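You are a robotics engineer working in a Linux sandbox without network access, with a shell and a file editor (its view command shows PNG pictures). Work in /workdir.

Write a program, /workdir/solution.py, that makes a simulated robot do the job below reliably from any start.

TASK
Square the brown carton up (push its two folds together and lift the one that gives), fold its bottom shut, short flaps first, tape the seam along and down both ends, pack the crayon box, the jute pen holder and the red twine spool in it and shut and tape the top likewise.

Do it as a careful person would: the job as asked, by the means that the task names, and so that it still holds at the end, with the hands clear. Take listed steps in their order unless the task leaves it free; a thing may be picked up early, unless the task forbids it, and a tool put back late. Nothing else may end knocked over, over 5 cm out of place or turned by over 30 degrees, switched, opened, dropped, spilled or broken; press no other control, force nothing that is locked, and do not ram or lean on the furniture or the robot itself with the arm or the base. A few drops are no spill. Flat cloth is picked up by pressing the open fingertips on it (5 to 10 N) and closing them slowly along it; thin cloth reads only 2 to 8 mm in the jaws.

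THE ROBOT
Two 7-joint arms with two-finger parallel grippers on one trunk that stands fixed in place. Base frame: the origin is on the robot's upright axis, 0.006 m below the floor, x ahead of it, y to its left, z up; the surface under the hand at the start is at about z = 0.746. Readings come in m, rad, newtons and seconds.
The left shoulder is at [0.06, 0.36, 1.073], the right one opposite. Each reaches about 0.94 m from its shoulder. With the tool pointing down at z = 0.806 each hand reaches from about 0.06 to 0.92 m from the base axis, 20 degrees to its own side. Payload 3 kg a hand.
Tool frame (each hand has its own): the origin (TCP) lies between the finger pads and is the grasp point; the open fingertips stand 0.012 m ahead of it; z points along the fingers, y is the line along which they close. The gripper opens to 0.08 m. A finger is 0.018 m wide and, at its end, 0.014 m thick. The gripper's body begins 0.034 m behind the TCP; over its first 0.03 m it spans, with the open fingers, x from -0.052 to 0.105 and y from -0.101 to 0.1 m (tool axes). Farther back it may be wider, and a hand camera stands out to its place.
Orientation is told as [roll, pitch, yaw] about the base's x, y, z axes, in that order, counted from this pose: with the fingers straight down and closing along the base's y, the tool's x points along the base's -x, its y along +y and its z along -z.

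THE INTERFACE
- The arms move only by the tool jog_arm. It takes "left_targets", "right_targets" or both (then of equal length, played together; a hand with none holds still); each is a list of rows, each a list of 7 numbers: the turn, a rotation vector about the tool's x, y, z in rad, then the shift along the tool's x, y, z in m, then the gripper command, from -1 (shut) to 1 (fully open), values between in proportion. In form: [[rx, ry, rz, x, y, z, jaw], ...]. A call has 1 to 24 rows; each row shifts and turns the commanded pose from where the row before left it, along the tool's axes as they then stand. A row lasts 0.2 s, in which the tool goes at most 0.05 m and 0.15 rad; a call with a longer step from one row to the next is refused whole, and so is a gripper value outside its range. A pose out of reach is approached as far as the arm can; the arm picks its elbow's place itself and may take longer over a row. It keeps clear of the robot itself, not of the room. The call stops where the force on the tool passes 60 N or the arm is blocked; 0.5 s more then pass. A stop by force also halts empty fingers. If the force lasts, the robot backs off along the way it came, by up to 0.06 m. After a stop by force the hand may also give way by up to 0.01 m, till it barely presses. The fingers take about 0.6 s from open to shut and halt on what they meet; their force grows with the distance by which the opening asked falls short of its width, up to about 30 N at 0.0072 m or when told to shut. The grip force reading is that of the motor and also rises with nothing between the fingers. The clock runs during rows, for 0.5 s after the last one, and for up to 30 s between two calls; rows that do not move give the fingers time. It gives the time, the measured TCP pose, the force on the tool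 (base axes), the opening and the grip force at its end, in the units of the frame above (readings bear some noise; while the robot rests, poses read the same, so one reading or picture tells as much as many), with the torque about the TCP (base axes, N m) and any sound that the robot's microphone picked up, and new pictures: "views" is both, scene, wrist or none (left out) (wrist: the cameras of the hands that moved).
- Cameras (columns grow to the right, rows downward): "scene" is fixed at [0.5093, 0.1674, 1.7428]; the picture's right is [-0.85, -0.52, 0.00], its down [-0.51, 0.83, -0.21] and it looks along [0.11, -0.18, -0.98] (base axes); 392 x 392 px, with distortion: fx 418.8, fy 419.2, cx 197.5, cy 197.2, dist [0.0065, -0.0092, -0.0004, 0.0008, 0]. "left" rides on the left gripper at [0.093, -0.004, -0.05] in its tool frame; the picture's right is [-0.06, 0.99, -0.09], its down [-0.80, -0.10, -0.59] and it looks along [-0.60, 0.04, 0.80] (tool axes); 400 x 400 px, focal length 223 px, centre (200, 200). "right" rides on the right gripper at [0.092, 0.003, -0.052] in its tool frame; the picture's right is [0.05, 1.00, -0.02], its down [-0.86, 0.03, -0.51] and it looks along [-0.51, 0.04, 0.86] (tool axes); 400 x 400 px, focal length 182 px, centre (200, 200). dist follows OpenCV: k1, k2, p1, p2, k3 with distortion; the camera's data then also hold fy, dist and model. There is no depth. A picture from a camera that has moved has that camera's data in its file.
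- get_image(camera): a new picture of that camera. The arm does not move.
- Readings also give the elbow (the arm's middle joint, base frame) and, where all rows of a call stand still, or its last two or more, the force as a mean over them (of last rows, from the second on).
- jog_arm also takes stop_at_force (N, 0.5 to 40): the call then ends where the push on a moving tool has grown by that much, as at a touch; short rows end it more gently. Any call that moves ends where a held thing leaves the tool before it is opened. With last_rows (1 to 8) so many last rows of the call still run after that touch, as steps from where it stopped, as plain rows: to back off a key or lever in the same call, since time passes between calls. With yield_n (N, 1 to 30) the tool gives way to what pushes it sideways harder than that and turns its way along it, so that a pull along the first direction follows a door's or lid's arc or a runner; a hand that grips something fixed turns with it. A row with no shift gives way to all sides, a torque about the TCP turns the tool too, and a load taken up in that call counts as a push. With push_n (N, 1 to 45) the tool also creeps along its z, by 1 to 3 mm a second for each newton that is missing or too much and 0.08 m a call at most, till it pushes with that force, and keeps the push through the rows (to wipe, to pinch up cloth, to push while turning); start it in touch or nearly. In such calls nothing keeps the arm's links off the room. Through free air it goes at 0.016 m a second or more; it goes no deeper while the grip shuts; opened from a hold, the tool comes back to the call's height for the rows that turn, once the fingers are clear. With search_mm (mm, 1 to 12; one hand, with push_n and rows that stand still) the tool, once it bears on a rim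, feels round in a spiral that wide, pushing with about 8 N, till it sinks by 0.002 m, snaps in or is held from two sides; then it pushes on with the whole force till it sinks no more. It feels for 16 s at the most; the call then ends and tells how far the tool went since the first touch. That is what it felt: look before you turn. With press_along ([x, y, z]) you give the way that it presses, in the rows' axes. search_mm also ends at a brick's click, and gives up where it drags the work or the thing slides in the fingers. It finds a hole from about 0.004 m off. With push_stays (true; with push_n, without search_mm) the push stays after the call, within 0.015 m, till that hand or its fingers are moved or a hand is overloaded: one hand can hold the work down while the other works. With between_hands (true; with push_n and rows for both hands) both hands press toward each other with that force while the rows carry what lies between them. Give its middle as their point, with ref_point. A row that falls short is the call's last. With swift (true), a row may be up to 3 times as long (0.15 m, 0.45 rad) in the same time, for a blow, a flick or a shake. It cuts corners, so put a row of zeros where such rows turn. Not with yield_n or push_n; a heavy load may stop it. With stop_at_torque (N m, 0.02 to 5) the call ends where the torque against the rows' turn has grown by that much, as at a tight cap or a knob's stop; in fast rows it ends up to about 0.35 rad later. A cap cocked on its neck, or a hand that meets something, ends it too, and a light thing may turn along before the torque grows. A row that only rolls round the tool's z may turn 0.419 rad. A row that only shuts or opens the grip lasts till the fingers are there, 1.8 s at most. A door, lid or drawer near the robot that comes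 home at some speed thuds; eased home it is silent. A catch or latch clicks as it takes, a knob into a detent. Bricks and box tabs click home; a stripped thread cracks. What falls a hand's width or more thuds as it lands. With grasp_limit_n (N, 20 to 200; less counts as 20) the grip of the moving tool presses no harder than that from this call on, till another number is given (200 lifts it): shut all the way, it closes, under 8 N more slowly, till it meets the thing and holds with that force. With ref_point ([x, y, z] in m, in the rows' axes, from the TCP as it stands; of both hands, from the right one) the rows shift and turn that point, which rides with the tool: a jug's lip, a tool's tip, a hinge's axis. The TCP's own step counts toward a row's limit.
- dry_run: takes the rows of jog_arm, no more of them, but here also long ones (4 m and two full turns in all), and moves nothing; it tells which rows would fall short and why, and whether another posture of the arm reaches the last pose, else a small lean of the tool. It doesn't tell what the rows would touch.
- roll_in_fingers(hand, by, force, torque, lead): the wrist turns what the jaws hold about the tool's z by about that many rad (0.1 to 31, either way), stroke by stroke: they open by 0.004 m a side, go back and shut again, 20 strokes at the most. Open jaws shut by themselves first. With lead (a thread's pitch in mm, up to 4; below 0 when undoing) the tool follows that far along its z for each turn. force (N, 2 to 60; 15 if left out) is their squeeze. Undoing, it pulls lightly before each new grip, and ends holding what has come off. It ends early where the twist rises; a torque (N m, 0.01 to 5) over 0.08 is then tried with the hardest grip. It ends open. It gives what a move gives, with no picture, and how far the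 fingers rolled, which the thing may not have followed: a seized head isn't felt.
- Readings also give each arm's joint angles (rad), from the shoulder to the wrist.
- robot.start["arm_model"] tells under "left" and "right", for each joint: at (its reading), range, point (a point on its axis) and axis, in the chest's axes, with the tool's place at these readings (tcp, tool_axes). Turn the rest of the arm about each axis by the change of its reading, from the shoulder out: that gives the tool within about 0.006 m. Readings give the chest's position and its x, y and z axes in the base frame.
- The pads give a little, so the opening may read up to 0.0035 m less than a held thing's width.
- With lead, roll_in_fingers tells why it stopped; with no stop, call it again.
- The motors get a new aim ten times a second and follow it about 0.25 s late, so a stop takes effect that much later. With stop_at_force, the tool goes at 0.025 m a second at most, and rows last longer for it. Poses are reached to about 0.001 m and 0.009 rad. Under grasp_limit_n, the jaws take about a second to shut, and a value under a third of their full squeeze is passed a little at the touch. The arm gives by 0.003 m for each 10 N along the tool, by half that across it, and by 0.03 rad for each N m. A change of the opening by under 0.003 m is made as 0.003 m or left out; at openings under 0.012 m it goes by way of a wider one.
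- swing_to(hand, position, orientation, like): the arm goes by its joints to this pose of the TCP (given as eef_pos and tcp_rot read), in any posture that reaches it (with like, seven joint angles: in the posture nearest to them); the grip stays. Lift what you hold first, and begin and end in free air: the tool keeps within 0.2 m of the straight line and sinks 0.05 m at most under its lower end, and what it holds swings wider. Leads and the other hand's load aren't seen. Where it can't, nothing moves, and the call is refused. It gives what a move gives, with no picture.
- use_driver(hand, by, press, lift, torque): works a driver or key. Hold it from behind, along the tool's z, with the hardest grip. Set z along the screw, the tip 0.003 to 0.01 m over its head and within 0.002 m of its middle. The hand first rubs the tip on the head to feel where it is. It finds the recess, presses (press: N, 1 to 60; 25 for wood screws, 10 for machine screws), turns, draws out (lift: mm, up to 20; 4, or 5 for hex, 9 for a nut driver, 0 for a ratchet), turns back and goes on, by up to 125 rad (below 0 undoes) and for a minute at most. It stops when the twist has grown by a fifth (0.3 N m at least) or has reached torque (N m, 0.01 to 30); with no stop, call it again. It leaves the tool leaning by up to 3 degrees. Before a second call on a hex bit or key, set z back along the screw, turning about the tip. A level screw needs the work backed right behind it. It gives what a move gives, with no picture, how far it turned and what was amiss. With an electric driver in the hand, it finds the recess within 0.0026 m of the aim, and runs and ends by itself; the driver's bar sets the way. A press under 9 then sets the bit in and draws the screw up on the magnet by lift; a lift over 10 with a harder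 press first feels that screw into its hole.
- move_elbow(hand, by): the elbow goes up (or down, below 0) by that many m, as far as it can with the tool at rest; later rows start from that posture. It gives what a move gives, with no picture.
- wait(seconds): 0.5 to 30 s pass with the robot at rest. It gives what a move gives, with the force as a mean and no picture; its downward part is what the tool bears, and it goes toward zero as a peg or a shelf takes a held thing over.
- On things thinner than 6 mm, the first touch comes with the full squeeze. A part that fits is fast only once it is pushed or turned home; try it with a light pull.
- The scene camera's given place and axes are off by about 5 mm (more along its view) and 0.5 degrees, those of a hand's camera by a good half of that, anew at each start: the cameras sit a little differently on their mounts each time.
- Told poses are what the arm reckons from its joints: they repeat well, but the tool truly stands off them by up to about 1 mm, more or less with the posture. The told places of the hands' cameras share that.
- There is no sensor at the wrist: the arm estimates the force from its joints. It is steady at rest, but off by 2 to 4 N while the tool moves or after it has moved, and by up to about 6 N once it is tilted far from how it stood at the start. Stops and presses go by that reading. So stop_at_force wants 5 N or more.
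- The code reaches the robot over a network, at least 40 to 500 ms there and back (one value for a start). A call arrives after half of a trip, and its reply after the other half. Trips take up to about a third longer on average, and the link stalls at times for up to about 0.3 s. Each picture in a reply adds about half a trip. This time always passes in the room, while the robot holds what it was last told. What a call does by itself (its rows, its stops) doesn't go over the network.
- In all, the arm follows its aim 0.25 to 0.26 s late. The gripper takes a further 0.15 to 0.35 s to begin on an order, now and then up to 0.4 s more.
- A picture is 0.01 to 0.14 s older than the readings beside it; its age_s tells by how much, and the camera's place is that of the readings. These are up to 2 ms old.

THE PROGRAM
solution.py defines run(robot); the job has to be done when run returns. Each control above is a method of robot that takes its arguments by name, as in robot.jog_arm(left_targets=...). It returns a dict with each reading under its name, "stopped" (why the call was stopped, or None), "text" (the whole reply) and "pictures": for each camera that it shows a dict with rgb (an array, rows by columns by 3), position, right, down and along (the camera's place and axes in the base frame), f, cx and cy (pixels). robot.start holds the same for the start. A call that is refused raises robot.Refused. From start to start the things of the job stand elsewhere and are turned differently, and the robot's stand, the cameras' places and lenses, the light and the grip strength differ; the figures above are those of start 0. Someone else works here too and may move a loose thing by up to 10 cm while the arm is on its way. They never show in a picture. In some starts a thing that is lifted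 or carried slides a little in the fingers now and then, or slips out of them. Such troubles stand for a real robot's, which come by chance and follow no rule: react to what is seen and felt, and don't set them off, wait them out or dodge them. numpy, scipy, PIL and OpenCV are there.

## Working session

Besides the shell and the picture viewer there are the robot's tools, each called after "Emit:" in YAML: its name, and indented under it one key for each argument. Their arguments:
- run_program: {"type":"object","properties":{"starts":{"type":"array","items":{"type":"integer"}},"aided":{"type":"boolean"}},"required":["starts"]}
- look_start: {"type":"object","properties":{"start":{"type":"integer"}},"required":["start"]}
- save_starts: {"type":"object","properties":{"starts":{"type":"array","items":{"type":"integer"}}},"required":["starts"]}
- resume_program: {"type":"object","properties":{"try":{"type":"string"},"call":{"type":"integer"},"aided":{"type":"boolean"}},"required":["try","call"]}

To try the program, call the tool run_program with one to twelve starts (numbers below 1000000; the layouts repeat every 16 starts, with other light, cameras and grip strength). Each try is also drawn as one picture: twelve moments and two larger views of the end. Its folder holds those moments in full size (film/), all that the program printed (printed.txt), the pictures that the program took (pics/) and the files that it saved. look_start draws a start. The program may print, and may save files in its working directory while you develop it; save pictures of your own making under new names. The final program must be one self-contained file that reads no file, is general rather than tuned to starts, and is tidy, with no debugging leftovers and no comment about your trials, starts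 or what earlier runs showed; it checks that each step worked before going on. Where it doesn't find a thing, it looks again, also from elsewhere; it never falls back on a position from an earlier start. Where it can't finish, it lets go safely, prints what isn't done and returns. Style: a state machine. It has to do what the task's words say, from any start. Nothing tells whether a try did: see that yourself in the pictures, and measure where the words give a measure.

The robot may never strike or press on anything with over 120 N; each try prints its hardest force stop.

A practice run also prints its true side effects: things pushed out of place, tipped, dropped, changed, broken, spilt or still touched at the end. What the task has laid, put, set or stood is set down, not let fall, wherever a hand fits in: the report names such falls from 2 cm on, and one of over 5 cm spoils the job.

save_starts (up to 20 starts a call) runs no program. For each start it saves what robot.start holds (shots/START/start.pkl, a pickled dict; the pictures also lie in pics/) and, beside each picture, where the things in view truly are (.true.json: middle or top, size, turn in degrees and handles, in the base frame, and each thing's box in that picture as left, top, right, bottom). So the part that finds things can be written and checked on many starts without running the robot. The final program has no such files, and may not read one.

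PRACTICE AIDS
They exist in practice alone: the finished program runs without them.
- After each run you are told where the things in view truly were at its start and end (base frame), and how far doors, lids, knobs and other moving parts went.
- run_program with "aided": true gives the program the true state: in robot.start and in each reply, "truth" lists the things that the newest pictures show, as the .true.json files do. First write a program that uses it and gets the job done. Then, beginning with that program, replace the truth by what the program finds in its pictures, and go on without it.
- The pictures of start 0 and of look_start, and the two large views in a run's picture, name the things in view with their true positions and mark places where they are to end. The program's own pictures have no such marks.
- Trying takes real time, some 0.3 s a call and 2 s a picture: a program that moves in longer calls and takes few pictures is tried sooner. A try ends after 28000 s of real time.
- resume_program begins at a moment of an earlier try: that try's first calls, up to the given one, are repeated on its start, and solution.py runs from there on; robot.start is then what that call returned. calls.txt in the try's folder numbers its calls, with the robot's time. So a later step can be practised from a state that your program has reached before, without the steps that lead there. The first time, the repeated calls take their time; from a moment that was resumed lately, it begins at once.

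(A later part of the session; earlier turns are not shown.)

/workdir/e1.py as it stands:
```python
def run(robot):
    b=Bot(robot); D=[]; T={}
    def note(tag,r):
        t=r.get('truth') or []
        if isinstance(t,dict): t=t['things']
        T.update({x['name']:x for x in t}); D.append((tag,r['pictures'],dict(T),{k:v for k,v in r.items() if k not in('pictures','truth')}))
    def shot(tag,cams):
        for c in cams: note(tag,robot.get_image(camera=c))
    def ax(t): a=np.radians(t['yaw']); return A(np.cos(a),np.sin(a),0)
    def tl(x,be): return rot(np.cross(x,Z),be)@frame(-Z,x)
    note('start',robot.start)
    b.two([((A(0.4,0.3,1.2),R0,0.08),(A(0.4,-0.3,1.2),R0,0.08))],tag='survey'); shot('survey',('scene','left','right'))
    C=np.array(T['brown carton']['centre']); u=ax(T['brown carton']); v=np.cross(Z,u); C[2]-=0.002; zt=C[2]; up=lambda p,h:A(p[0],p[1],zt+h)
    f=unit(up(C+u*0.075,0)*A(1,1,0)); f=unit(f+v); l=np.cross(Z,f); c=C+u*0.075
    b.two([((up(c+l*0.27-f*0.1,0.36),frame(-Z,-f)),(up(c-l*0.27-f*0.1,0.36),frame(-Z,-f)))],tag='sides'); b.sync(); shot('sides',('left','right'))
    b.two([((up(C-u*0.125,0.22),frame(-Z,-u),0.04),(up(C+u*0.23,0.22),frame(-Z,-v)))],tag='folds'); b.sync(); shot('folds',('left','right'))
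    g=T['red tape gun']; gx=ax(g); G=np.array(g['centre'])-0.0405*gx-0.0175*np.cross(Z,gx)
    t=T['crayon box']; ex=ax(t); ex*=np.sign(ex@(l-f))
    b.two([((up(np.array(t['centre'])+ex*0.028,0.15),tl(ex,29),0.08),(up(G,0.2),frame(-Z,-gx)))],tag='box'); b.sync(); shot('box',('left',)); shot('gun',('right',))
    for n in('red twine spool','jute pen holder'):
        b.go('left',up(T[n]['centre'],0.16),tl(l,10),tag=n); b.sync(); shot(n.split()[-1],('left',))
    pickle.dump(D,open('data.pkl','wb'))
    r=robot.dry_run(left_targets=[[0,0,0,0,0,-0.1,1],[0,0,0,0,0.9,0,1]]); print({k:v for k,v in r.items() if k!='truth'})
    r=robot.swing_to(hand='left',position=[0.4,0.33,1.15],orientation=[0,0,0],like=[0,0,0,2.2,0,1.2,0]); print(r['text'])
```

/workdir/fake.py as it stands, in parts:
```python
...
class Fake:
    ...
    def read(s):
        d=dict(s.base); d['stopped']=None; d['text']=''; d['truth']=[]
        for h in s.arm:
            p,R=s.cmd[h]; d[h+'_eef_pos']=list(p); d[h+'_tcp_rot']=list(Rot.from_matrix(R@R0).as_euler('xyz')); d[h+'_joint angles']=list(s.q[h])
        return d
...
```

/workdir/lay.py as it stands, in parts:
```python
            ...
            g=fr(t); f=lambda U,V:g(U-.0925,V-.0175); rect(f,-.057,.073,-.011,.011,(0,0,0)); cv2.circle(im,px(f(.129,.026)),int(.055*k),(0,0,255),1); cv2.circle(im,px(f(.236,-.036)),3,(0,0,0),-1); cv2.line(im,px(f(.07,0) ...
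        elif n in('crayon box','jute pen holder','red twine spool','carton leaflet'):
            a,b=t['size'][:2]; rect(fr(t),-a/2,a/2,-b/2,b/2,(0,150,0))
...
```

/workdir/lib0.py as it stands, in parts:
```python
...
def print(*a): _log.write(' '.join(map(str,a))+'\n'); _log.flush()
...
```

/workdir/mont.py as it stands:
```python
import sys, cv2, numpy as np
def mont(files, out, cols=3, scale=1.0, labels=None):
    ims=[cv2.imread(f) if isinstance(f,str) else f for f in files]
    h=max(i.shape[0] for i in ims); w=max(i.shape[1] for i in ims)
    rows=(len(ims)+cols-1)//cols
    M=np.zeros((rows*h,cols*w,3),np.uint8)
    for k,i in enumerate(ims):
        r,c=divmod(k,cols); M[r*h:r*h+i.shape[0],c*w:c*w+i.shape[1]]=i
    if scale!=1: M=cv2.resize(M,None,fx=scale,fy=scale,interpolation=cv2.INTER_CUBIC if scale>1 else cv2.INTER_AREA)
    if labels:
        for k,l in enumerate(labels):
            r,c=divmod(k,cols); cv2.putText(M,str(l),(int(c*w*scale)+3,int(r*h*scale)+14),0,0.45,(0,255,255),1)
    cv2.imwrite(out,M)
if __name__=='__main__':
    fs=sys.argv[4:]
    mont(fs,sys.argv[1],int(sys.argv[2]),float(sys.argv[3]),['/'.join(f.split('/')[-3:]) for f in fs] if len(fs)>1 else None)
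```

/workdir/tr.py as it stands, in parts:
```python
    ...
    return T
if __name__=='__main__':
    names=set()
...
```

View /workdir/v/a.png

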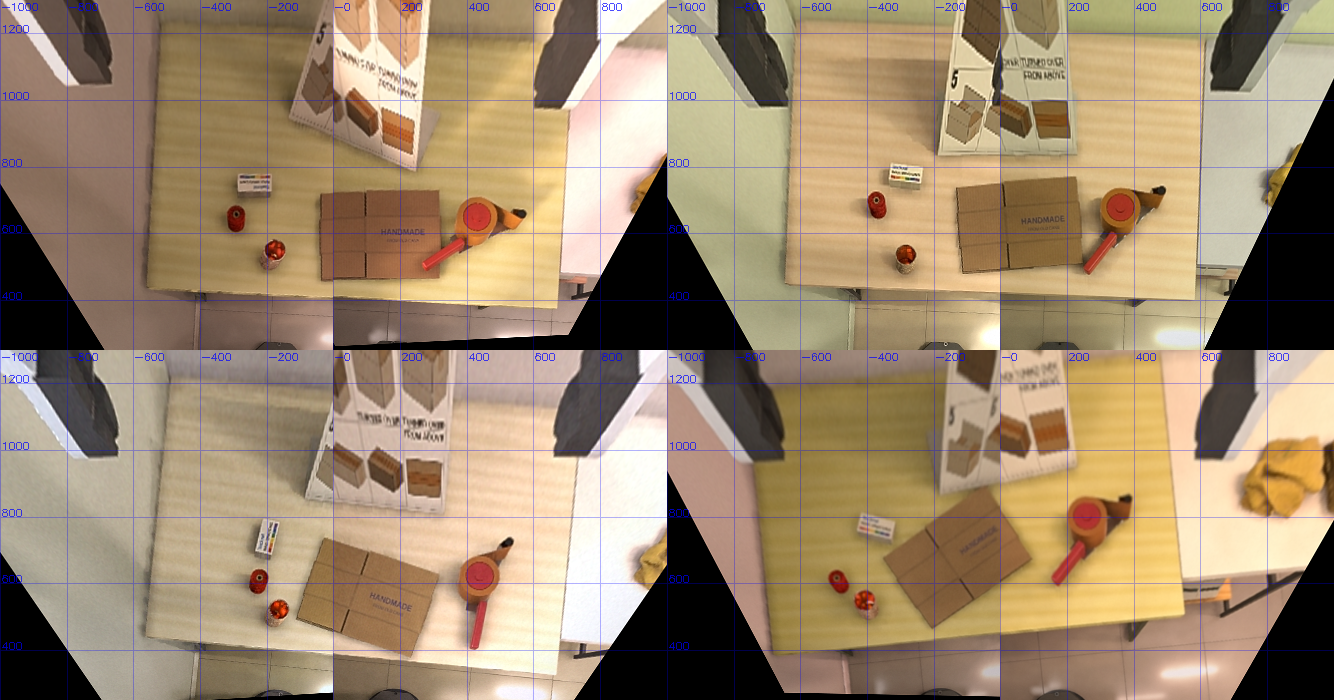

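```bash
mkdir -p /workdir/src && cd /workdir && cat > src/a_geom.py <<'E'
import cv2
import numpy as np
from scipy.optimize import minimize
from scipy.spatial.transform import Rotation

X, Y, Z = np.eye(3)
DOWN = np.diag([-1.0, 1.0, -1.0])
HANDS = ("left", "right")


def vec(*parts):
    return np.array(parts, float)


def unit(v):
    return v / np.linalg.norm(v)


def sin(degrees):
    return np.sin(np.radians(degrees))


def cos(degrees):
    return np.cos(np.radians(degrees))


def wrap(degrees, period=360):
    return (degrees + period / 2) % period - period / 2


def bearing(v):
    return np.degrees(np.arctan2(v[1], v[0]))


def toward(degrees):
    return vec(cos(degrees), sin(degrees), 0)


def turn(axis, degrees):
    return Rotation.from_rotvec(unit(axis) * np.radians(degrees)).as_matrix()


def tool_axes(z, x):
    """The tool's orientation with the fingers along z and the camera on the side of x."""
    z = unit(z)
    x = unit(x - z * (x @ z))
    return np.column_stack([x, np.cross(z, x), z])


class Place:
    """An upright frame: a point and the bearing of its first axis, in degrees."""

    def __init__(self, point, yaw=0.0):
        self.point, self.yaw = np.array(point, float), float(yaw)
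        self.ahead, self.left = toward(yaw), toward(yaw + 90)
        self.axes = np.column_stack([self.ahead, self.left, Z])

    def world(self, local):
        return self.point + np.asarray(local) @ self.axes.T

    def local(self, world):
        return (np.asarray(world) - self.point) @ self.axes

    def at(self, x=0.0, y=0.0, z=0.0):
        return self.world(vec(x, y, z))

    def moved(self, x=0.0, y=0.0, z=0.0, yaw=0.0):
        return Place(self.at(x, y, z), self.yaw + yaw)

    def distance(self, other):
        return np.linalg.norm((self.point - other.point)[:2])

    def way_to(self, other, steps=10):
        return [Place(self.point + (other.point - self.point) * k, self.yaw + wrap(other.yaw - self.yaw) * k)
                for k in np.arange(1, steps + 1) / steps]


E
cat > src/b_vision.py <<'E'
class View:
    """One picture with its camera, and the maps that shapes are matched against."""

    def __init__(self, picture, tool=None):
        self.origin = np.float32(picture["position"])
        self.axes = np.float32([picture["right"], picture["down"], picture["along"]])
        self.focal = np.float32([picture["f"], picture.get("fy") or picture["f"]])
        self.centre = np.float32([picture["cx"], picture["cy"]]) - 0.5
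        self.dist = picture.get("dist")
        self.rgb = rgb = cv2.GaussianBlur(np.float32(picture["rgb"]), (0, 0), 0.8)
        gx, gy = (cv2.Scharr(np.log(rgb + 20), -1, *order) / 32 for order in ((1, 0), (0, 1)))
        slope = np.sqrt((gx * gx + gy * gy).sum(2)) + 1e-6
        busy = slope / (slope + 0.08)
        redness = (rgb[..., 0] - rgb[..., 1]) / (rgb[..., 0] + rgb[..., 1] + 10)
        maps = np.dstack([(gy * gy - gx * gx).sum(2) / slope ** 2 * busy, -2 * (gx * gy).sum(2) / slope ** 2 * busy,
                          np.clip((redness - 0.3) / 0.12, 0, 1), busy])
        self.free = np.ones(slope.shape, np.float32)
        if tool is not None:
            self.hide_fingers(*tool)
        self.maps = {0: maps * self.free[..., None]}

    def hide_fingers(self, point, axes, gap):
        for side in (-1, 1):
            finger = [(x, side * (gap / 2 + y), z) for x in (-0.014, 0.014)
                      for y, z in ((-0.004, 0.016), (0.019, 0.016), (0.034, -0.025), (0.034, -0.04), (-0.004, -0.04))]
            hull = cv2.convexHull(np.int32(self.pixels(point + np.array(finger) @ axes.T)))
            cv2.fillConvexPoly(self.free, hull, 0)

    def pixels(self, points):
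        local = (np.float32(points) - self.origin) @ self.axes.T
        depth = np.maximum(local[..., 2], 0.01)
        x, y = local[..., 0] / depth, local[..., 1] / depth
        if self.dist is not None:
            k1, k2, p1, p2, k3 = np.float32(self.dist)
            r = np.minimum(x * x + y * y, 1)
            gain = 1 + r * (k1 + r * (k2 + r * k3))
            x, y = x * gain + 2 * p1 * x * y + p2 * (r + 2 * x * x), y * gain + p1 * (r + 2 * y * y) + 2 * p2 * x * y
        return np.stack([x, y], -1) * self.focal + self.centre

    @staticmethod
    def sample(image, pixels):
        rows = np.clip(pixels, -9, 9999).reshape(-1, pixels.shape[-2], 2)
        return cv2.remap(image, rows, None, cv2.INTER_LINEAR).reshape(pixels.shape[:-1] + image.shape[2:])

    def blurred(self, blur):
        if blur not in self.maps:
            gain = np.hypot(1, blur / 1.5)
            self.maps[blur] = cv2.GaussianBlur(self.maps[0], (0, 0), blur) * np.float32([gain, gain, 1, 1])
        return self.maps[blur]

    def response(self, points, lines, tints, blur=0):
        """For each probe: how well the picture bears it out, and whether it is in view."""
        pixels = self.pixels(points)
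        step = self.pixels(points + 0.002 * lines) - pixels
        dx, dy = step[..., 0], step[..., 1]
        seen = self.sample(self.blurred(blur), pixels)
        edge = (seen[..., 0] * (dx * dx - dy * dy) + seen[..., 1] * 2 * dx * dy) / (dx * dx + dy * dy + 1e-3)
        return edge + (seen[..., 2:] * tints).sum(-1), self.sample(self.free, pixels)


# A shape is an array of probes: a point, the direction of an edge there, and weights for redness and for texture.

def edges(corners, spacing, closed=False):
    corners = np.array(corners, float)
    probes = []
    for a, b in zip(corners, np.roll(corners, -1, 0) if closed else corners[1:]):
        count = max(1, round(np.linalg.norm(b - a) / spacing))
        part = np.zeros((count, 8))
        part[:, :3] = a + (b - a) * (np.arange(count)[:, None] + 0.5) / count
        part[:, 3:6] = unit(b - a)
        probes.append(part)
    return np.vstack(probes)


def circle(centre, radius, count):
    angles = np.arange(count) * 360 / count
    probes = np.zeros((count, 8))
    probes[:, :3] = centre
    probes[:, :2] += radius * np.column_stack([cos(angles), sin(angles)])
    probes[:, 3:5] = np.column_stack([-sin(angles), cos(angles)])
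    return probes


def oblong(x0, x1, y0, y1, z, spacing):
    return edges([(x0, y0, z), (x1, y0, z), (x1, y1, z), (x0, y1, z)], spacing, closed=True)


def tinted(probes, red=0.0, busy=0.0):
    probes[:, 3:] = (0, 0, 0, red, busy)
    return probes


def match(views, shape, place, blur=0, shifts=np.zeros((1, 3))):
    """The mean response to a shape at a place, for each of the shifts."""
    points = np.float32(place.world(shape[:, :3]) + shifts[:, None])
    lines, tints = np.float32(shape[:, 3:6] @ place.axes.T), np.float32(shape[:, 6:])
    total, seen = np.sum([np.sum(view.response(points, lines, tints, blur), -1) for view in views], 0)
    return total / (0.75 * seen + 0.25 * len(shape) * len(views))


def square_grid(half_x, half_y, step):
    xs, ys = (np.arange(-round(half / step), round(half / step) + 1) * step for half in (half_x, half_y))
    return np.array([(x, y, 0) for x in xs for y in ys])


def scan(views, shape, around, shifts, yaws, blur, count=1):
    """The best few places, well apart, among the given shifts and turns of a place."""
    shifts = shifts @ around.axes.T
    scores = np.array([match(views, shape, around.moved(yaw=yaw), blur, shifts) for yaw in yaws])
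    found = []
    for _ in range(count):
        i, j = np.unravel_index(scores.argmax(), scores.shape)
        found.append((scores[i, j], Place(around.point + shifts[j], around.yaw + yaws[i])))
        scores[max(0, i - 1):i + 2, np.linalg.norm(shifts - shifts[j], axis=1) < 0.025] = -9
    return found


def search(views, shape, around, shifts, step, yaw_span=0, yaw_step=1, seeds=12):
    """Coarse-to-fine search; gives (score, place) pairs, the best first."""
    pixel = np.mean([np.linalg.norm(view.origin - around.point) / view.focal[0] for view in views])
    blur = lambda size: round(0.5 * size / pixel)
    yaws = np.arange(-round(yaw_span / yaw_step), round(yaw_span / yaw_step) + 1) * yaw_step
    found = scan(views, shape, around, shifts, yaws, blur(step), seeds)
    while step > 0.0008:
        step, yaw_step = step / 2, yaw_step / 2
        yaws = np.arange(-2, 3) * yaw_step if yaw_span else [0]
        found = [scan(views, shape, place, square_grid(2 * step, 2 * step, step), yaws, blur(step))[0]
                 for _, place in found]
        found = sorted(found, key=lambda pair: -pair[0])[:max(3, len(found) * 2 // 3)]
    return found


E
cat > vt.py <<'E'
import pickle,glob,time,sys
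exec(open('src/a_geom.py').read()+open('src/b_vision.py').read())
from mont import mont
np.set_printoptions(precision=3,suppress=True,linewidth=170)
def mkview(c,p,r):
    tool=None if c=='scene' else (np.array(r[c+'_eef_pos']),Rotation.from_euler('xyz',r[c+'_tcp_rot']).as_matrix()@DOWN,r[c+'_finger_gap'])
    v=View(p,tool); v.raw=p['rgb']; return v
def load(f):
    D=pickle.load(open(f,'rb')); V={}
    for tag,P,T,r in D:
        for c,p in P.items(): V.setdefault(tag,[]).append(mkview(c,p,r))
    return V,D[-1][2]
def tplace(t,zt): return Place(vec(*t['centre'][:2],zt),t['yaw'])
def draw(v,items,k=2):
    im=cv2.resize((v.raw[:,:,::-1]*(0.6+0.4*v.free[...,None])).astype(np.uint8),None,fx=k,fy=k,interpolation=cv2.INTER_CUBIC)
    for sh,pl in items:
        for p,s in zip(v.pixels(pl.world(sh[:,:3])),sh):
            if abs(p).max()<2000: cv2.circle(im,tuple(np.int32((p+.5)*k)),1,(0,255,0) if not s[6:].any() else (255,255,0) if s[6:].sum()>0 else (255,0,0),-1)
    return im
E
cat > t.py <<'E'
from vt import *
print({(pickle.load(open(f,'rb'))['pictures']['scene']['model'],) for f in glob.glob('shots/*/start.pkl')})
D=pickle.load(open('runs/043_start17/data.pkl','rb')); print(D[2][3].keys())
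E
python3 t.py
```

```text
{('radial',)}
dict_keys(['stopped', 'text', 'taken'])
```

```bash
cd /workdir && python3 - <<'E'
s=open('vt.py').read()
a=s.index('def mkview'); b=s.index('def tplace')
s=s[:a]+'''def cam(p): return np.array(p['position']),np.column_stack([p['right'],p['down'],p['along']])
def load(f):
    D=pickle.load(open(f,'rb')); V={}; r=D[0][3]; M={}
    for c in HANDS:
        o,Rc=cam(D[0][1][c]); M[c]=(Rc.T@(np.array(r[c+'_eef_pos'])-o),Rc.T@Rotation.from_euler('xyz',r[c+'_tcp_rot']).as_matrix()@DOWN)
    for tag,P,T,r in D:
        for c,p in P.items():
            o,Rc=cam(p); v=View(p,None if c=='scene' else (o+Rc@M[c][0],Rc@M[c][1],0.04 if (tag,c)==('folds','left') else 0.08)); v.raw=p['rgb']
            V.setdefault(tag,[]).append(v)
    return V,D[-1][2]
'''+s[b:]
open('vt.py','w').write(s)
E
cat > t.py <<'E'
from vt import *
DS=[load(f) for f in sorted(glob.glob('runs/043*/data.pkl'))]
def leaf(d,h=0.265,w=0.21): return edges([(0,-w,0.002),(0,w,0.002),(d,w,h),(d,-w,h)],0.02,True)
for V,T in DS:
    zt=T['brown carton']['foot_top_z'][0]; pl=tplace(T['carton leaflet'],zt).moved(yaw=90).moved(-0.0965)
    ds=np.arange(0.04,0.2,0.005); sc=[match(V['survey']+V['sides'],leaf(d),pl,1)[0] for d in ds]; print(ds[np.argmax(sc)],max(sc))
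    g=tplace(T['red tape gun'],zt).moved(-0.0925,-0.0175)
    def gun(p): return np.vstack([circle((p[0],p[1],p[2]),p[3],24),circle((p[0],p[1],p[4]),p[5],24)])
    r=minimize(lambda p:-match(V['gun']+V['sides'][1:]+V['folds'][1:],gun(p),g,0)[0],[.129,.026,.056,.037,.054,.055],method='Nelder-Mead'); print(r.x,r.fun,T['red tape gun'])
V,T=DS[1]; zt=.747
g=tplace(T['red tape gun'],zt).moved(-0.0925,-0.0175)
G=np.vstack([gun([.129,.026,.056,.037,.054,.055]),oblong(-.057,.073,-.011,.011,.045,.01),oblong(-.057,.073,-.011,.011,.013,.01),circle((.236,-.036,.055),.011,8)])
mont([draw(V['gun'][0],[(G,g)]),draw(V['survey'][0],[(G,g)])],'v/a.png',2)
E
python3 t.py
```

```text
0.14999999999999994 0.40213013
[0.127 0.031 0.059 0.036 0.059 0.052] -0.598125696182251 {'name': 'red tape gun', 'centre': [0.582, -0.392, 0.775], 'size': [0.307, 0.125, 0.058], 'yaw': -57.0, 'tilt': 0, 'foot_top_z': [0.746, 0.805], 'handles': [[0.517, -0.324, 0.775]]}
0.15499999999999994 0.40096948
[0.135 0.031 0.049 0.037 0.048 0.054] -0.6399352550506592 {'name': 'red tape gun', 'centre': [0.602, -0.341, 0.776], 'size': [0.307, 0.125, 0.058], 'yaw': -38.0, 'tilt': 0, 'foot_top_z': [0.747, 0.805], 'handles': [[0.518, -0.297, 0.776]]}
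0.14999999999999994 0.3339957
[0.127 0.025 0.054 0.038 0.054 0.053] -0.6581892371177673 {'name': 'red tape gun', 'centre': [0.556, -0.422, 0.766], 'size': [0.307, 0.125, 0.058], 'yaw': -11.0, 'tilt': 0, 'foot_top_z': [0.737, 0.795], 'handles': [[0.461, -0.421, 0.766]]}
0.14999999999999994 0.48800957
[0.128 0.027 0.052 0.038 0.052 0.053] -0.5832207798957825 {'name': 'red tape gun', 'centre': [0.72, -0.248, 0.766], 'size': [0.307, 0.125, 0.058], 'yaw': -38.0, 'tilt': 0, 'foot_top_z': [0.737, 0.795], 'handles': [[0.635, -0.204, 0.766]]}
```

View /workdir/v/a.png

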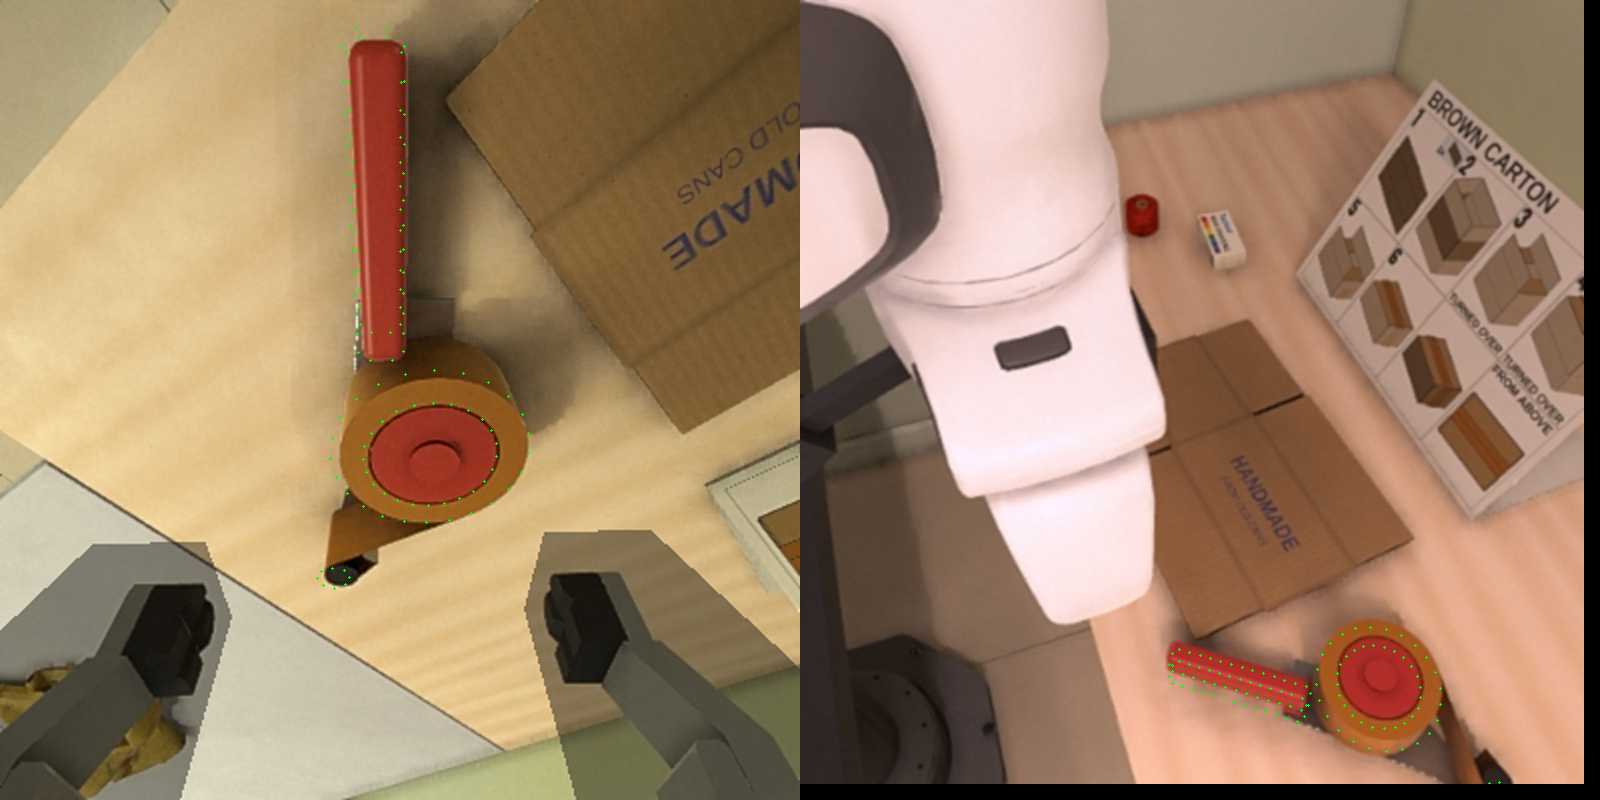

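```bash
cd /workdir && python3 - <<'E'
s=open('src/b_vision.py').read()
s=s.replace("for x in (-0.014, 0.014)\n                      for y, z in ((-0.004, 0.016), (0.019, 0.016), (0.034, -0.025), (0.034, -0.04), (-0.004, -0.04))]","for x in (-0.012, 0.012)\n                      for y, z in ((-0.003, 0.015), (0.016, 0.015), (0.03, -0.04), (0.0, -0.04))]")
open('src/b_vision.py','w').write(s)
E
cat > src/c_shapes.py <<'E'
TABLE_HALF, TABLE_DEPTH = 0.615, 0.79
TABLE = edges([(0.6, -TABLE_HALF, 0), (0, -TABLE_HALF, 0), (0, TABLE_HALF, 0), (0.6, TABLE_HALF, 0)], 0.03)

LEAFLET_HALF, LEAFLET_LEAN, LEAFLET_DEPTH, LEAFLET_TOP = 0.21, 0.152, 0.193, 0.265
LEAFLET = np.vstack([
    edges([(0, -LEAFLET_HALF, 0.002), (0, LEAFLET_HALF, 0.002)], 0.02),
    edges([(0, LEAFLET_HALF, 0.002), (LEAFLET_LEAN, LEAFLET_HALF, LEAFLET_TOP),
           (LEAFLET_LEAN, -LEAFLET_HALF, LEAFLET_TOP), (0, -LEAFLET_HALF, 0.002)], 0.03),
    tinted(edges([(0.035, -0.19, 0.06), (0.035, 0.19, 0.06)], 0.03), busy=1)])

# The flat carton about its middle: the folds lie at either end of y, the slots between the flaps nearer the left one.
FLAT_HALF, FLAT_DEPTH = 0.185, 0.128
FLAT = np.vstack([
    edges([(-0.124, FLAT_HALF, 0.006), (-0.124, 0.035, 0.011), (-FLAT_DEPTH, 0.03, 0.011),
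           (-FLAT_DEPTH, -FLAT_HALF, 0.011), (FLAT_DEPTH, -FLAT_HALF, 0.011), (FLAT_DEPTH, 0.03, 0.011),
           (0.124, 0.035, 0.011), (0.124, FLAT_HALF, 0.006)], 0.02, closed=True)])

# The tape gun about the point where it is gripped, x toward the roller, the roll on the side of y.
GUN_HUB, GUN_ROLLER = vec(0.077, 0.026, 0.054), vec(0.184, -0.036, 0.054)
GUN = np.vstack([
    circle(GUN_HUB, 0.037, 18), circle(GUN_HUB, 0.053, 12), circle(GUN_ROLLER, 0.01, 4),
    edges([(0.02, 0.011, 0.036), (-0.109, 0.011, 0.036), (-0.109, -0.011, 0.036), (0.02, -0.011, 0.036)], 0.015),
    tinted(circle(GUN_HUB, 0.025, 8), red=1), tinted(edges([(-0.1, 0, 0.036), (0.015, 0, 0.036)], 0.012), red=1),
    tinted(edges([(-0.01, 0.04, 0.03), (-0.13, 0.04, 0.03), (-0.13, -0.04, 0.03), (0.02, -0.04, 0.03)], 0.04), red=-1)])

SPOOL_TOP, HOLDER_TOP, BOX_TOP = vec(0, 0, 0.043), vec(0, 0, 0.071), vec(0, 0, 0.024)


def spool_shape(radius=0.0245, height=0.043):
    top = vec(0, 0, height)
    return np.vstack([
        circle(top * 0.9, radius, 16), circle(top * 0.1, radius, 8), circle(top, 0.008, 12),
        tinted(circle(top, 0.017, 6), red=1), tinted(circle(top * 0.15, 0.016, 8), red=1),
        tinted(circle(top, 0.003, 6), red=-1), tinted(circle(top, 0.045, 8), red=-1)])


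def holder_shape(radius=0.028, height=0.071):
    top = vec(0, 0, height)
    return np.vstack([
        circle(top, radius - 0.001, 12), circle(top, radius - 0.004, 16), circle(top * 0.03, radius, 8),
        tinted(circle(top, 0.014, 8), red=1), tinted(circle(top, 0.003, 6), red=1),
        tinted(circle(top * 0.05, 0.02, 6), red=-1), tinted(circle(top, radius + 0.007, 8), red=-1)])


def box_shape(half_length=0.05, half_width=0.025, height=0.024):
    def outline(margin, z, spacing):
        return oblong(-half_length - margin, half_length + margin, -half_width - margin, half_width + margin, z, spacing)

    return np.vstack([outline(0, height, 0.008), outline(0, 0, 0.025),
                      tinted(outline(-0.015, height, 0.012), red=-0.5, busy=1),
                      tinted(outline(0.025, height / 2, 0.03), busy=-1)])


E
sed -i "s#+open('src/b_vision.py').read())#+open('src/b_vision.py').read()+open('src/c_shapes.py').read())#" vt.py
cat >> vt.py <<'E'
def truths(T):
    zt=T['brown carton']['foot_top_z'][0]; o={'flat':tplace(T['brown carton'],zt).moved(0.075,yaw=90)}
    if 'carton leaflet' in T: o['leaflet']=tplace(T['carton leaflet'],zt).moved(yaw=90).moved(-0.0965)
    if 'red tape gun' in T: o['gun']=tplace(T['red tape gun'],zt).moved(-0.0405,-0.0175)
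    for k,n in(('spool','red twine spool'),('holder','jute pen holder'),('box','crayon box')):
        if n in T: o[k]=tplace(T[n],zt)
    return o,zt
def rep(n,F,t):
    s,p=F[0]; o=[q for q in F if q[1].distance(p)>0.02]
    e=f"{np.int32(np.round(t.local(p.point)[:2]*1000))} {wrap(p.yaw-t.yaw,180 if n=='box' else 360 if n in('flat','gun','leaflet') else .01):.1f}" if t else f'{p.point[:2]} {p.yaw:.0f}'
    return f"{n} {s:.2f}/{o[0][0] if o else 0:.2f} {e}"
E
cat > t.py <<'E'
from vt import *
for f in sorted(glob.glob('runs/043*/data.pkl')):
    V,T=load(f); G,zt=truths(T); W=V['survey']; t0=time.time(); zt=0.74
    F=search(W,FLAT,Place((0.58,0,zt)),square_grid(.24,.62,.024),.024,72,8,20); o=[rep('flat',F,G['flat'])]; c=F[0][1]; t1=time.time()
    F=search(W,TABLE,Place(c.point,bearing(c.point)).moved(-.2),square_grid(.2,.3,.03),.03,36,4,20); o.append(rep('table',F,None)); tb=F[0][1]
    F=search(W,LEAFLET,tb.moved(.42),square_grid(.18,.36,.024),.024,42,7,20); o.append(rep('leaflet',F,G['leaflet']))
    F=search(W,GUN,tb.moved(.25),square_grid(.26,.6,.024),.024,180,15,12); o.append(rep('gun',F,G['gun']))
    for n,sh in(('spool',spool_shape()),('holder',holder_shape()),('box',box_shape())):
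        F=search(W,sh,tb.moved(.25),square_grid(.24,.6,.012),.012,*((90,15) if n=='box' else ())); o.append(rep(n,F,G[n]))
    print(' | '.join(o),f'{t1-t0:.1f} {time.time()-t1:.1f}')
    o=[]
    for n,sh,W in(('flat',FLAT,V['folds']),('flat',FLAT,V['sides']),('gun',GUN,V['gun']),('spool',spool_shape(),V['spool']),('holder',holder_shape(),V['holder']),('box',box_shape(),V['box'])):
        F=search(W,sh,G[n],square_grid(.12,.12,.008),.008,*((90,10) if n=='box' else (40,5) if n in('flat','gun') else ())); o.append(rep(n,F,G[n]))
    print('    ',' | '.join(o))
E
python3 t.py
```

```text
flat 0.34/0.00 [8 3] 1.0 | table 0.41/0.00 [ 0.407 -0.058] -3 | leaflet 0.39/0.00 [6 1] 1.3 | gun 0.39/0.28 [3 6] 0.7 | spool 0.47/0.17 [1 3] -0.0 | holder 0.49/0.26 [-2 -2] -0.0 | box 0.31/0.00 [-4 -6] -1.0 0.5 2.3
     flat 0.34/0.00 [ 7 -1] 0.6 | flat 0.45/0.00 [6 1] 0.0 | gun 0.69/0.00 [4 4] 0.3 | spool 0.52/0.00 [ 2 -5] 0.0 | holder 0.48/0.31 [-3  3] 0.0 | box 0.45/0.00 [-5  1] -0.6
flat 0.41/0.00 [8 7] 0.0 | table 0.34/0.00 [0.427 0.031] -2 | leaflet 0.41/0.00 [14  2] 0.6 | gun 0.53/0.00 [2 8] 1.0 | spool 0.28/0.20 [-6  1] 0.0 | holder 0.24/0.24 [ 0 -5] 0.0 | box 0.29/0.00 [-3  8] -0.9 0.4 2.1
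     flat 0.49/0.32 [3 5] 0.3 | flat 0.59/0.00 [2 5] 0.0 | gun 0.71/0.00 [2 2] 0.0 | spool 0.59/0.11 [0 1] 0.0 | holder 0.53/0.33 [ 0 -1] 0.0 | box 0.36/0.00 [5 3] -0.6
flat 0.42/0.00 [-3 -6] 0.5 | table 0.45/0.00 [ 0.383 -0.051] -5 | leaflet 0.34/0.00 [-7 -1] -0.7 | gun 0.42/0.00 [-2 -2] 0.0 | spool 0.33/0.18 [-1 -7] 0.0 | holder 0.33/0.24 [ 6 -5] 0.0 | box 0.25/0.00 [-4 -5] 0.2 0.5 2.3
     flat 0.49/0.00 [-1  2] 0.0 | flat 0.56/0.00 [-2 -5] 0.3 | gun 0.69/0.00 [-2 -1] -0.3 | spool 0.58/0.31 [0 0] 0.0 | holder 0.49/0.31 [-3  0] 0.0 | box 0.38/0.00 [-3  0] 1.2
flat 0.44/0.00 [-2  1] 0.5 | table 0.47/0.00 [0.448 0.059] 5 | leaflet 0.47/0.00 [-3 -4] 0.3 | gun 0.58/0.00 [-3  0] -0.6 | spool 0.28/0.16 [ 3 -1] -0.0 | holder 0.31/0.24 [10 -8] -0.0 | box 0.24/0.00 [-3 -1] -0.1 0.4 2.2
     flat 0.37/0.00 [ 0 -2] 0.3 | flat 0.40/0.00 [0 4] 0.6 | gun 0.66/0.00 [-3  0] 0.3 | spool 0.55/0.29 [-3 -3] 0.0 | holder 0.41/0.29 [-5  3] 0.0 | box 0.43/0.00 [-2  4] 0.6
```

```bash
cd /workdir && cat > t.py <<'E'
from vt import *
ims=[]
def tip(s,g=0.04):
    b=lambda y,z:[(-.009,s*(g+y),z),(.009,s*(g+y),z)]
    return np.vstack([edges([(.009,s*g,.012),(.009,s*(g+.014),.012),(.009,s*(g+.014),-.007),(.009,s*g,-.007)],.002,True),edges([(.009,s*g,.012),(-.009,s*g,.012),(-.009,s*g,-.007),(.009,s*g,-.007)],.002)])
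sh=np.vstack([tip(1),tip(-1)])
for s in (1,2,3,4):
  for c in HANDS:
    r=pickle.load(open(f'shots/{s}/start.pkl','rb')); v=View(r['pictures'][c]); p=np.array(r[c+'_eef_pos']); R=Rotation.from_euler('xyz',r[c+'_tcp_rot']).as_matrix()@DOWN
    px=v.pixels(p+sh[:,:3]@R.T); o=[]
    for part in (px[len(px)//2:],px[:len(px)//2]):
        m=np.int32(part.mean(0))-40; im=cv2.resize(r['pictures'][c]['rgb'][m[1]:m[1]+80,m[0]:m[0]+80,::-1],None,fx=4,fy=4,interpolation=cv2.INTER_CUBIC); im=(255*(im/255.)**.6).astype(np.uint8)
        for q in part: cv2.circle(im,tuple(np.int32((q-m+.5)*4)),1,(0,255,0),-1)
        o.append(im)
    ims.append(np.hstack(o))
mont(ims[:6],'v/a.png',2)
E
python3 t.py
```

```text
(no output)
```

View /workdir/v/a.png

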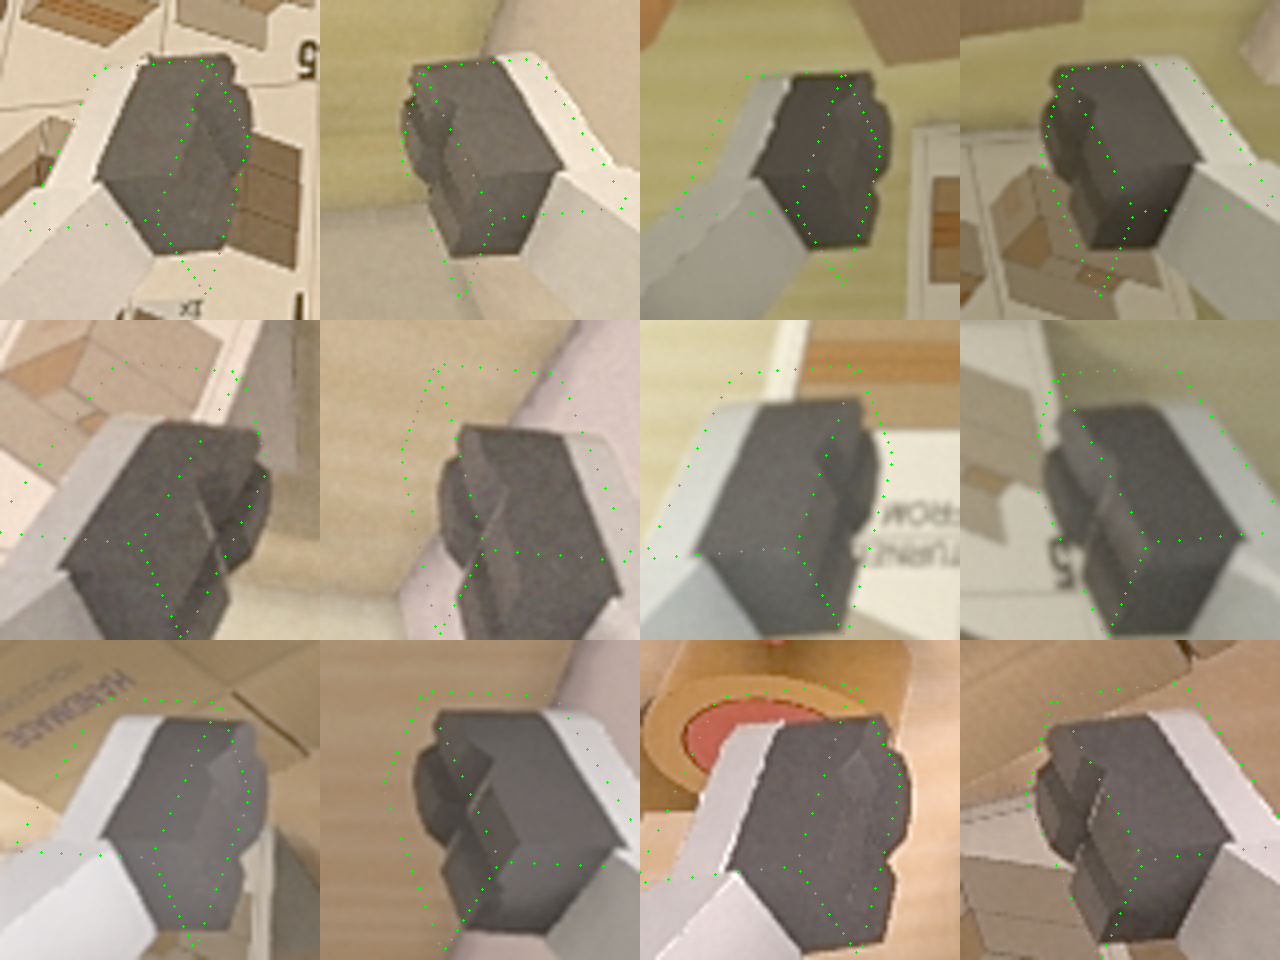

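```bash
cd /workdir && cat > t.py <<'E'
from vt import *
ims=[];L=[]
for s in (0,16,1,17,2,18,3,19):
  for c in HANDS:
    r=pickle.load(open(f'shots/{s}/start.pkl','rb')); v=View(r['pictures'][c]); p=np.array(r[c+'_eef_pos']); R=Rotation.from_euler('xyz',r[c+'_tcp_rot']).as_matrix()@DOWN
    ys=np.r_[np.arange(-.065,-.03,.0002),np.arange(.03,.065,.0002)]; zs=np.arange(.02,-.02,-.0002)
    P=np.stack(np.broadcast_arrays(.009,ys[None],zs[:,None]),-1)
    im=v.sample(r['pictures'][c]['rgb'],v.pixels(p+P@R.T))[:,:,::-1]; im=(255*(im/255.)**.6).astype(np.uint8)
    for z in(.012,-.003): im[int((.02-z)/.0002),::3]=(0,255,0)
    for y in(-.05,.05): im[::3,np.argmin(abs(ys-y))]=(0,255,0)
    ims.append(im); L.append(f'{s}{c[0]} {np.round(R.T@(v.origin-p),3)} {v.focal[0]:.0f}')
mont(ims,'v/a.png',4,1,L)
E
python3 t.py
```

```text
(no output)
```

View /workdir/v/a.png

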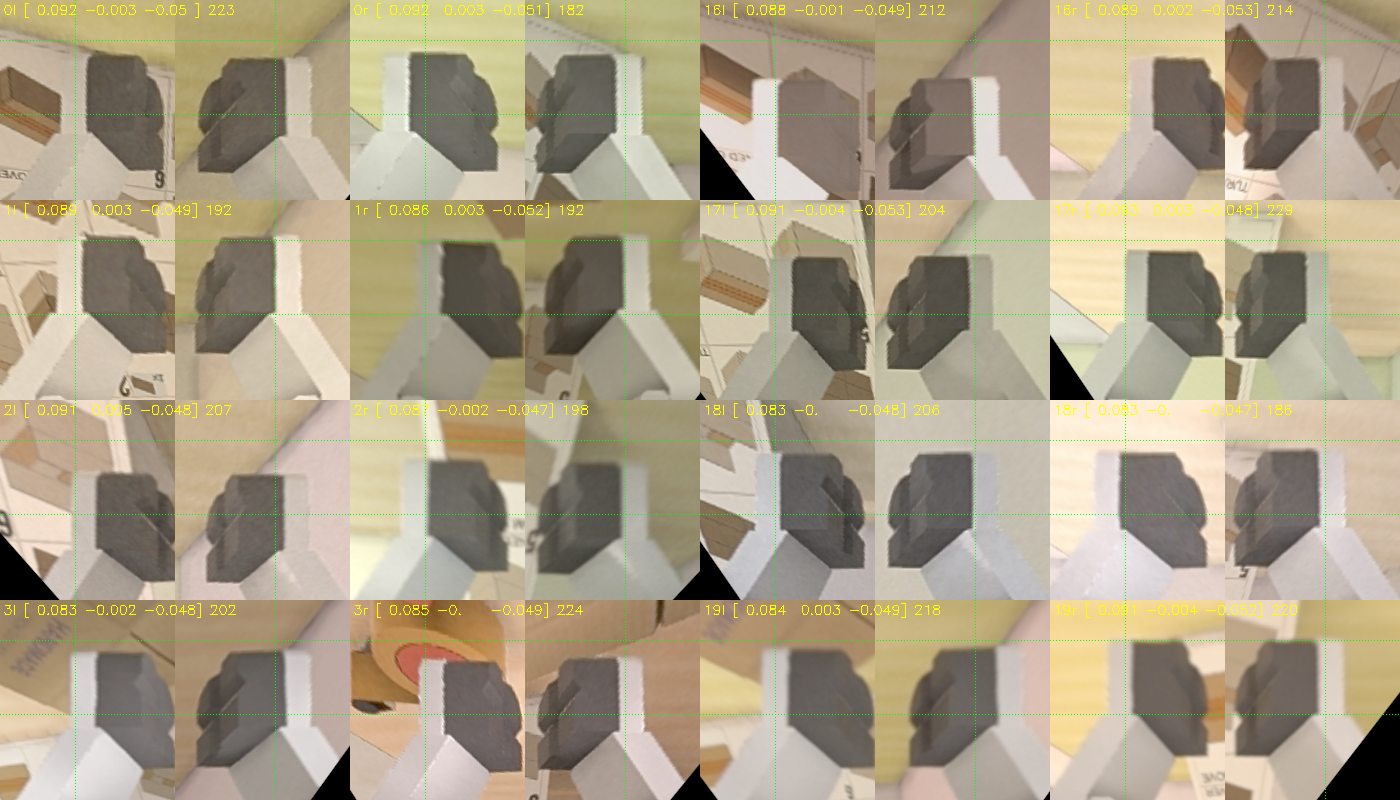

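```bash
cd /workdir && python3 - <<'E'
s=open('src/a_geom.py').read()
a=s.index('class Place')
s=s[:a]+'''class Frame:
    """A point with three axes; as a pose of a hand it may also name the opening of the fingers."""

    def __init__(self, point, axes, gap=None):
        self.point, self.axes, self.gap = np.array(point, float), axes, gap

    def world(self, local):
        return self.point + np.asarray(local) @ self.axes.T

    def local(self, world):
        return (np.asarray(world) - self.point) @ self.axes

    def at(self, x=0.0, y=0.0, z=0.0):
        return self.world(vec(x, y, z))

    def shifted(self, shift, gap=None):
        return Frame(self.point + shift, self.axes, self.gap if gap is None else gap)


class Place(Frame):
    """An upright frame, turned by yaw degrees."""

    def __init__(self, point, yaw=0.0):
        self.yaw, self.ahead, self.left = float(yaw), toward(yaw), toward(yaw + 90)
        super().__init__(point, np.column_stack([self.ahead, self.left, Z]))

    def moved(self, x=0.0, y=0.0, z=0.0, yaw=0.0):
        return Place(self.at(x, y, z), self.yaw + yaw)

    def distance(self, other):
        return np.linalg.norm((self.point - other.point)[:2])

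    def way_to(self, other, steps=10):
        return [Place(self.point + (other.point - self.point) * k, self.yaw + wrap(other.yaw - self.yaw) * k)
                for k in np.arange(1, steps + 1) / steps]


'''
open('src/a_geom.py','w').write(s)
E
cat > t.py <<'E'
from vt import *
def pads(y=0.0492,z0=0.0085,z1=-0.0065,x=0.009,x1=-0.009,sp=0.0015): return np.vstack([edges([(x,s*0.042,z0),(x,s*y,z0),(x,s*y,z1),(x1,s*y,z1),(x1,s*0.043,z1)],sp) for s in(-1,1)])
def cal(pairs,sh):
    best=np.zeros(3); sight=unit(pairs[0][1].local(pairs[0][0].origin)); B=tool_axes(sight,Y)
    for step,n,blur in((0.001,9,1),(0.0002,5,0)):
        k=np.arange(-n,n+1)*step; S=best+np.stack(np.meshgrid(k,k,2*k),-1).reshape(-1,3)@B.T
        sc=sum(match([v],sh,t,blur,S@t.axes.T) for v,t in pairs)/len(pairs); best=S[sc.argmax()]
    return best,sc.max()
if __name__=='__main__':
  PP=[]
  for s in range(32):
    r=pickle.load(open(f'shots/{s}/start.pkl','rb'))
    for c in HANDS: PP.append((View(r['pictures'][c]),Frame(r[c+'_eef_pos'],Rotation.from_euler('xyz',r[c+'_tcp_rot']).as_matrix()@DOWN)))
  p=np.array([.0492,.0085,-.0065,.009,-.009])
  for it in range(2):
    R=[cal([q],pads(*p)) for q in PP]; E=np.array([r[0] for r in R]); print(E.mean(0)*1000,E.std(0)*1000,abs(E).max(0)*1000,np.sort([r[1] for r in R])[[0,1,2,30,-1]])
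    E-=E.mean(0); m=np.mean([r[0] for r in R],0); p=p+[0,m[2],m[2],m[0],m[0]]
    f=lambda p:-np.mean([match([v],sh,t,0,e[None]@t.axes.T) for sh in [pads(*p)] for (v,t),e in zip(PP,E)])
    r=minimize(f,p,method='Nelder-Mead',options=dict(maxfev=150,initial_simplex=np.vstack([p,p+np.eye(5)*.0005]))); p=r.x; print(p*1000,r.fun)
E
python3 t.py
```

```text
[-0.699  0.452  2.212] [2.539 1.839 3.586] [ 7.351  4.517 12.693] [0.706 0.739 0.757 0.813 0.846]
[ 49.444  10.371  -4.009   8.26  -10.396] -0.7633687257766724
[-0.147  0.441  0.083] [2.523 1.856 3.607] [ 6.62   4.553 10.513] [0.696 0.733 0.782 0.824 0.86 ]
[ 49.502  10.471  -3.944   8.155 -10.551] -0.7660773992538452
```

```bash
cd /workdir && cat >> src/c_shapes.py <<'E'
PADS = np.vstack([edges([(0.0082, side * 0.042, 0.0105), (0.0082, side * 0.0495, 0.0105), (0.0082, side * 0.0495, -0.004),
                         (-0.0105, side * 0.0495, -0.004), (-0.0105, side * 0.043, -0.004)], 0.0015) for side in (-1, 1)])


def mount_error(shots):
    """How far a hand's camera sits off its told place (tool axes), from (view, tool) pairs of the open fingertips."""
    view, tool = shots[0]
    sight = tool_axes(tool.local(view.origin), Y)
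    best = np.zeros(3)
    for step, count, blur in ((0.001, 9, 1), (0.0002, 5, 0)):
        line = np.arange(-count, count + 1) * step
        shifts = best + np.stack(np.meshgrid(line, line, 2 * line), -1).reshape(-1, 3) @ sight.T
        best = shifts[sum(match([view], PADS, tool, blur, shifts @ tool.axes.T) for view, tool in shots).argmax()]
    return -best


E
python3 - <<'E'
s=open('/workdir/vt.py').read()
s=s.replace("v.raw=p['rgb']\n","v.raw=p['rgb']; v.c=c\n            if c!='scene': v.tool=Frame(o+Rc@M[c][0],Rc@M[c][1])\n").replace("    return V,D[-1][2]","""    for c in HANDS:
        e=mount_error([(v,v.tool) for v in V['start']+V['survey'] if v.c==c])
        for v in sum(V.values(),[]):
            if v.c==c: v.origin+=v.tool.axes@e
    return V,D[-1][2]""")
open('/workdir/vt.py','w').write(s)
E
cat > t.py <<'E'
from vt import *
for f in sorted(glob.glob('runs/043*/data.pkl')):
    V,T=load(f); G,zt=truths(T); o=[]
    for n,sh,W in(('flat',FLAT,V['folds']),('flat',FLAT,V['sides']),('flat',FLAT,V['survey'][1:]),('gun',GUN,V['gun']),('spool',spool_shape(),V['spool']),('holder',holder_shape(),V['holder']),('box',box_shape(),V['box'])):
        F=search(W,sh,G[n],square_grid(.12,.12,.008),.008,*((90,10) if n=='box' else (40,5) if n in('flat','gun') else ())); o.append(rep(n,F,G[n]))
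    print(' | '.join(o))
    W=V['survey'][1:]+V['sides']; dz=np.arange(-.02,.021,.002); print('  dz',dz[np.argmax([search(W,FLAT,G['flat'].moved(z=d),square_grid(.02,.02,.004),.004,2,1,1)[0][0] for d in dz])])
E
python3 t.py
```

```text
flat 0.31/0.22 [ 15 -10] 0.3 | flat 0.37/0.00 [16  2] 0.3 | flat 0.45/0.00 [14  1] 0.3 | gun 0.60/0.00 [14 -2] 0.3 | spool 0.55/0.00 [16 -1] 0.0 | holder 0.50/0.31 [-10 -12] 0.0 | box 0.39/0.00 [-15  -9] 0.0
  dz 0.013999999999999974
flat 0.43/0.31 [13 -6] 0.3 | flat 0.46/0.39 [12 12] 0.3 | flat 0.46/0.00 [11 -2] -0.3 | gun 0.66/0.00 [11 -8] 0.6 | spool 0.59/0.00 [-2 13] 0.0 | holder 0.53/0.32 [ -8 -10] 0.0 | box 0.36/0.00 [12 12] -1.2
  dz 0.009999999999999974
flat 0.30/0.00 [-1  4] -0.3 | flat 0.49/0.00 [-4 11] -0.3 | flat 0.51/0.00 [-11   4] 0.0 | gun 0.62/0.00 [-7  8] 0.3 | spool 0.52/0.29 [7 3] 0.0 | holder 0.39/0.26 [-8  9] 0.0 | box 0.30/0.00 [ 0 13] 1.2
  dz 0.005999999999999978
flat 0.20/0.20 [-12   2] 0.3 | flat 0.27/0.00 [ 2 -2] 0.6 | flat 0.30/0.00 [7 2] 1.9 | gun 0.54/0.00 [0 6] 0.0 | spool 0.51/0.28 [ 1 -2] 0.0 | holder 0.36/0.31 [-2 -5] 0.0 | box 0.34/0.00 [-1  2] 0.6
  dz 0.019999999999999966
```

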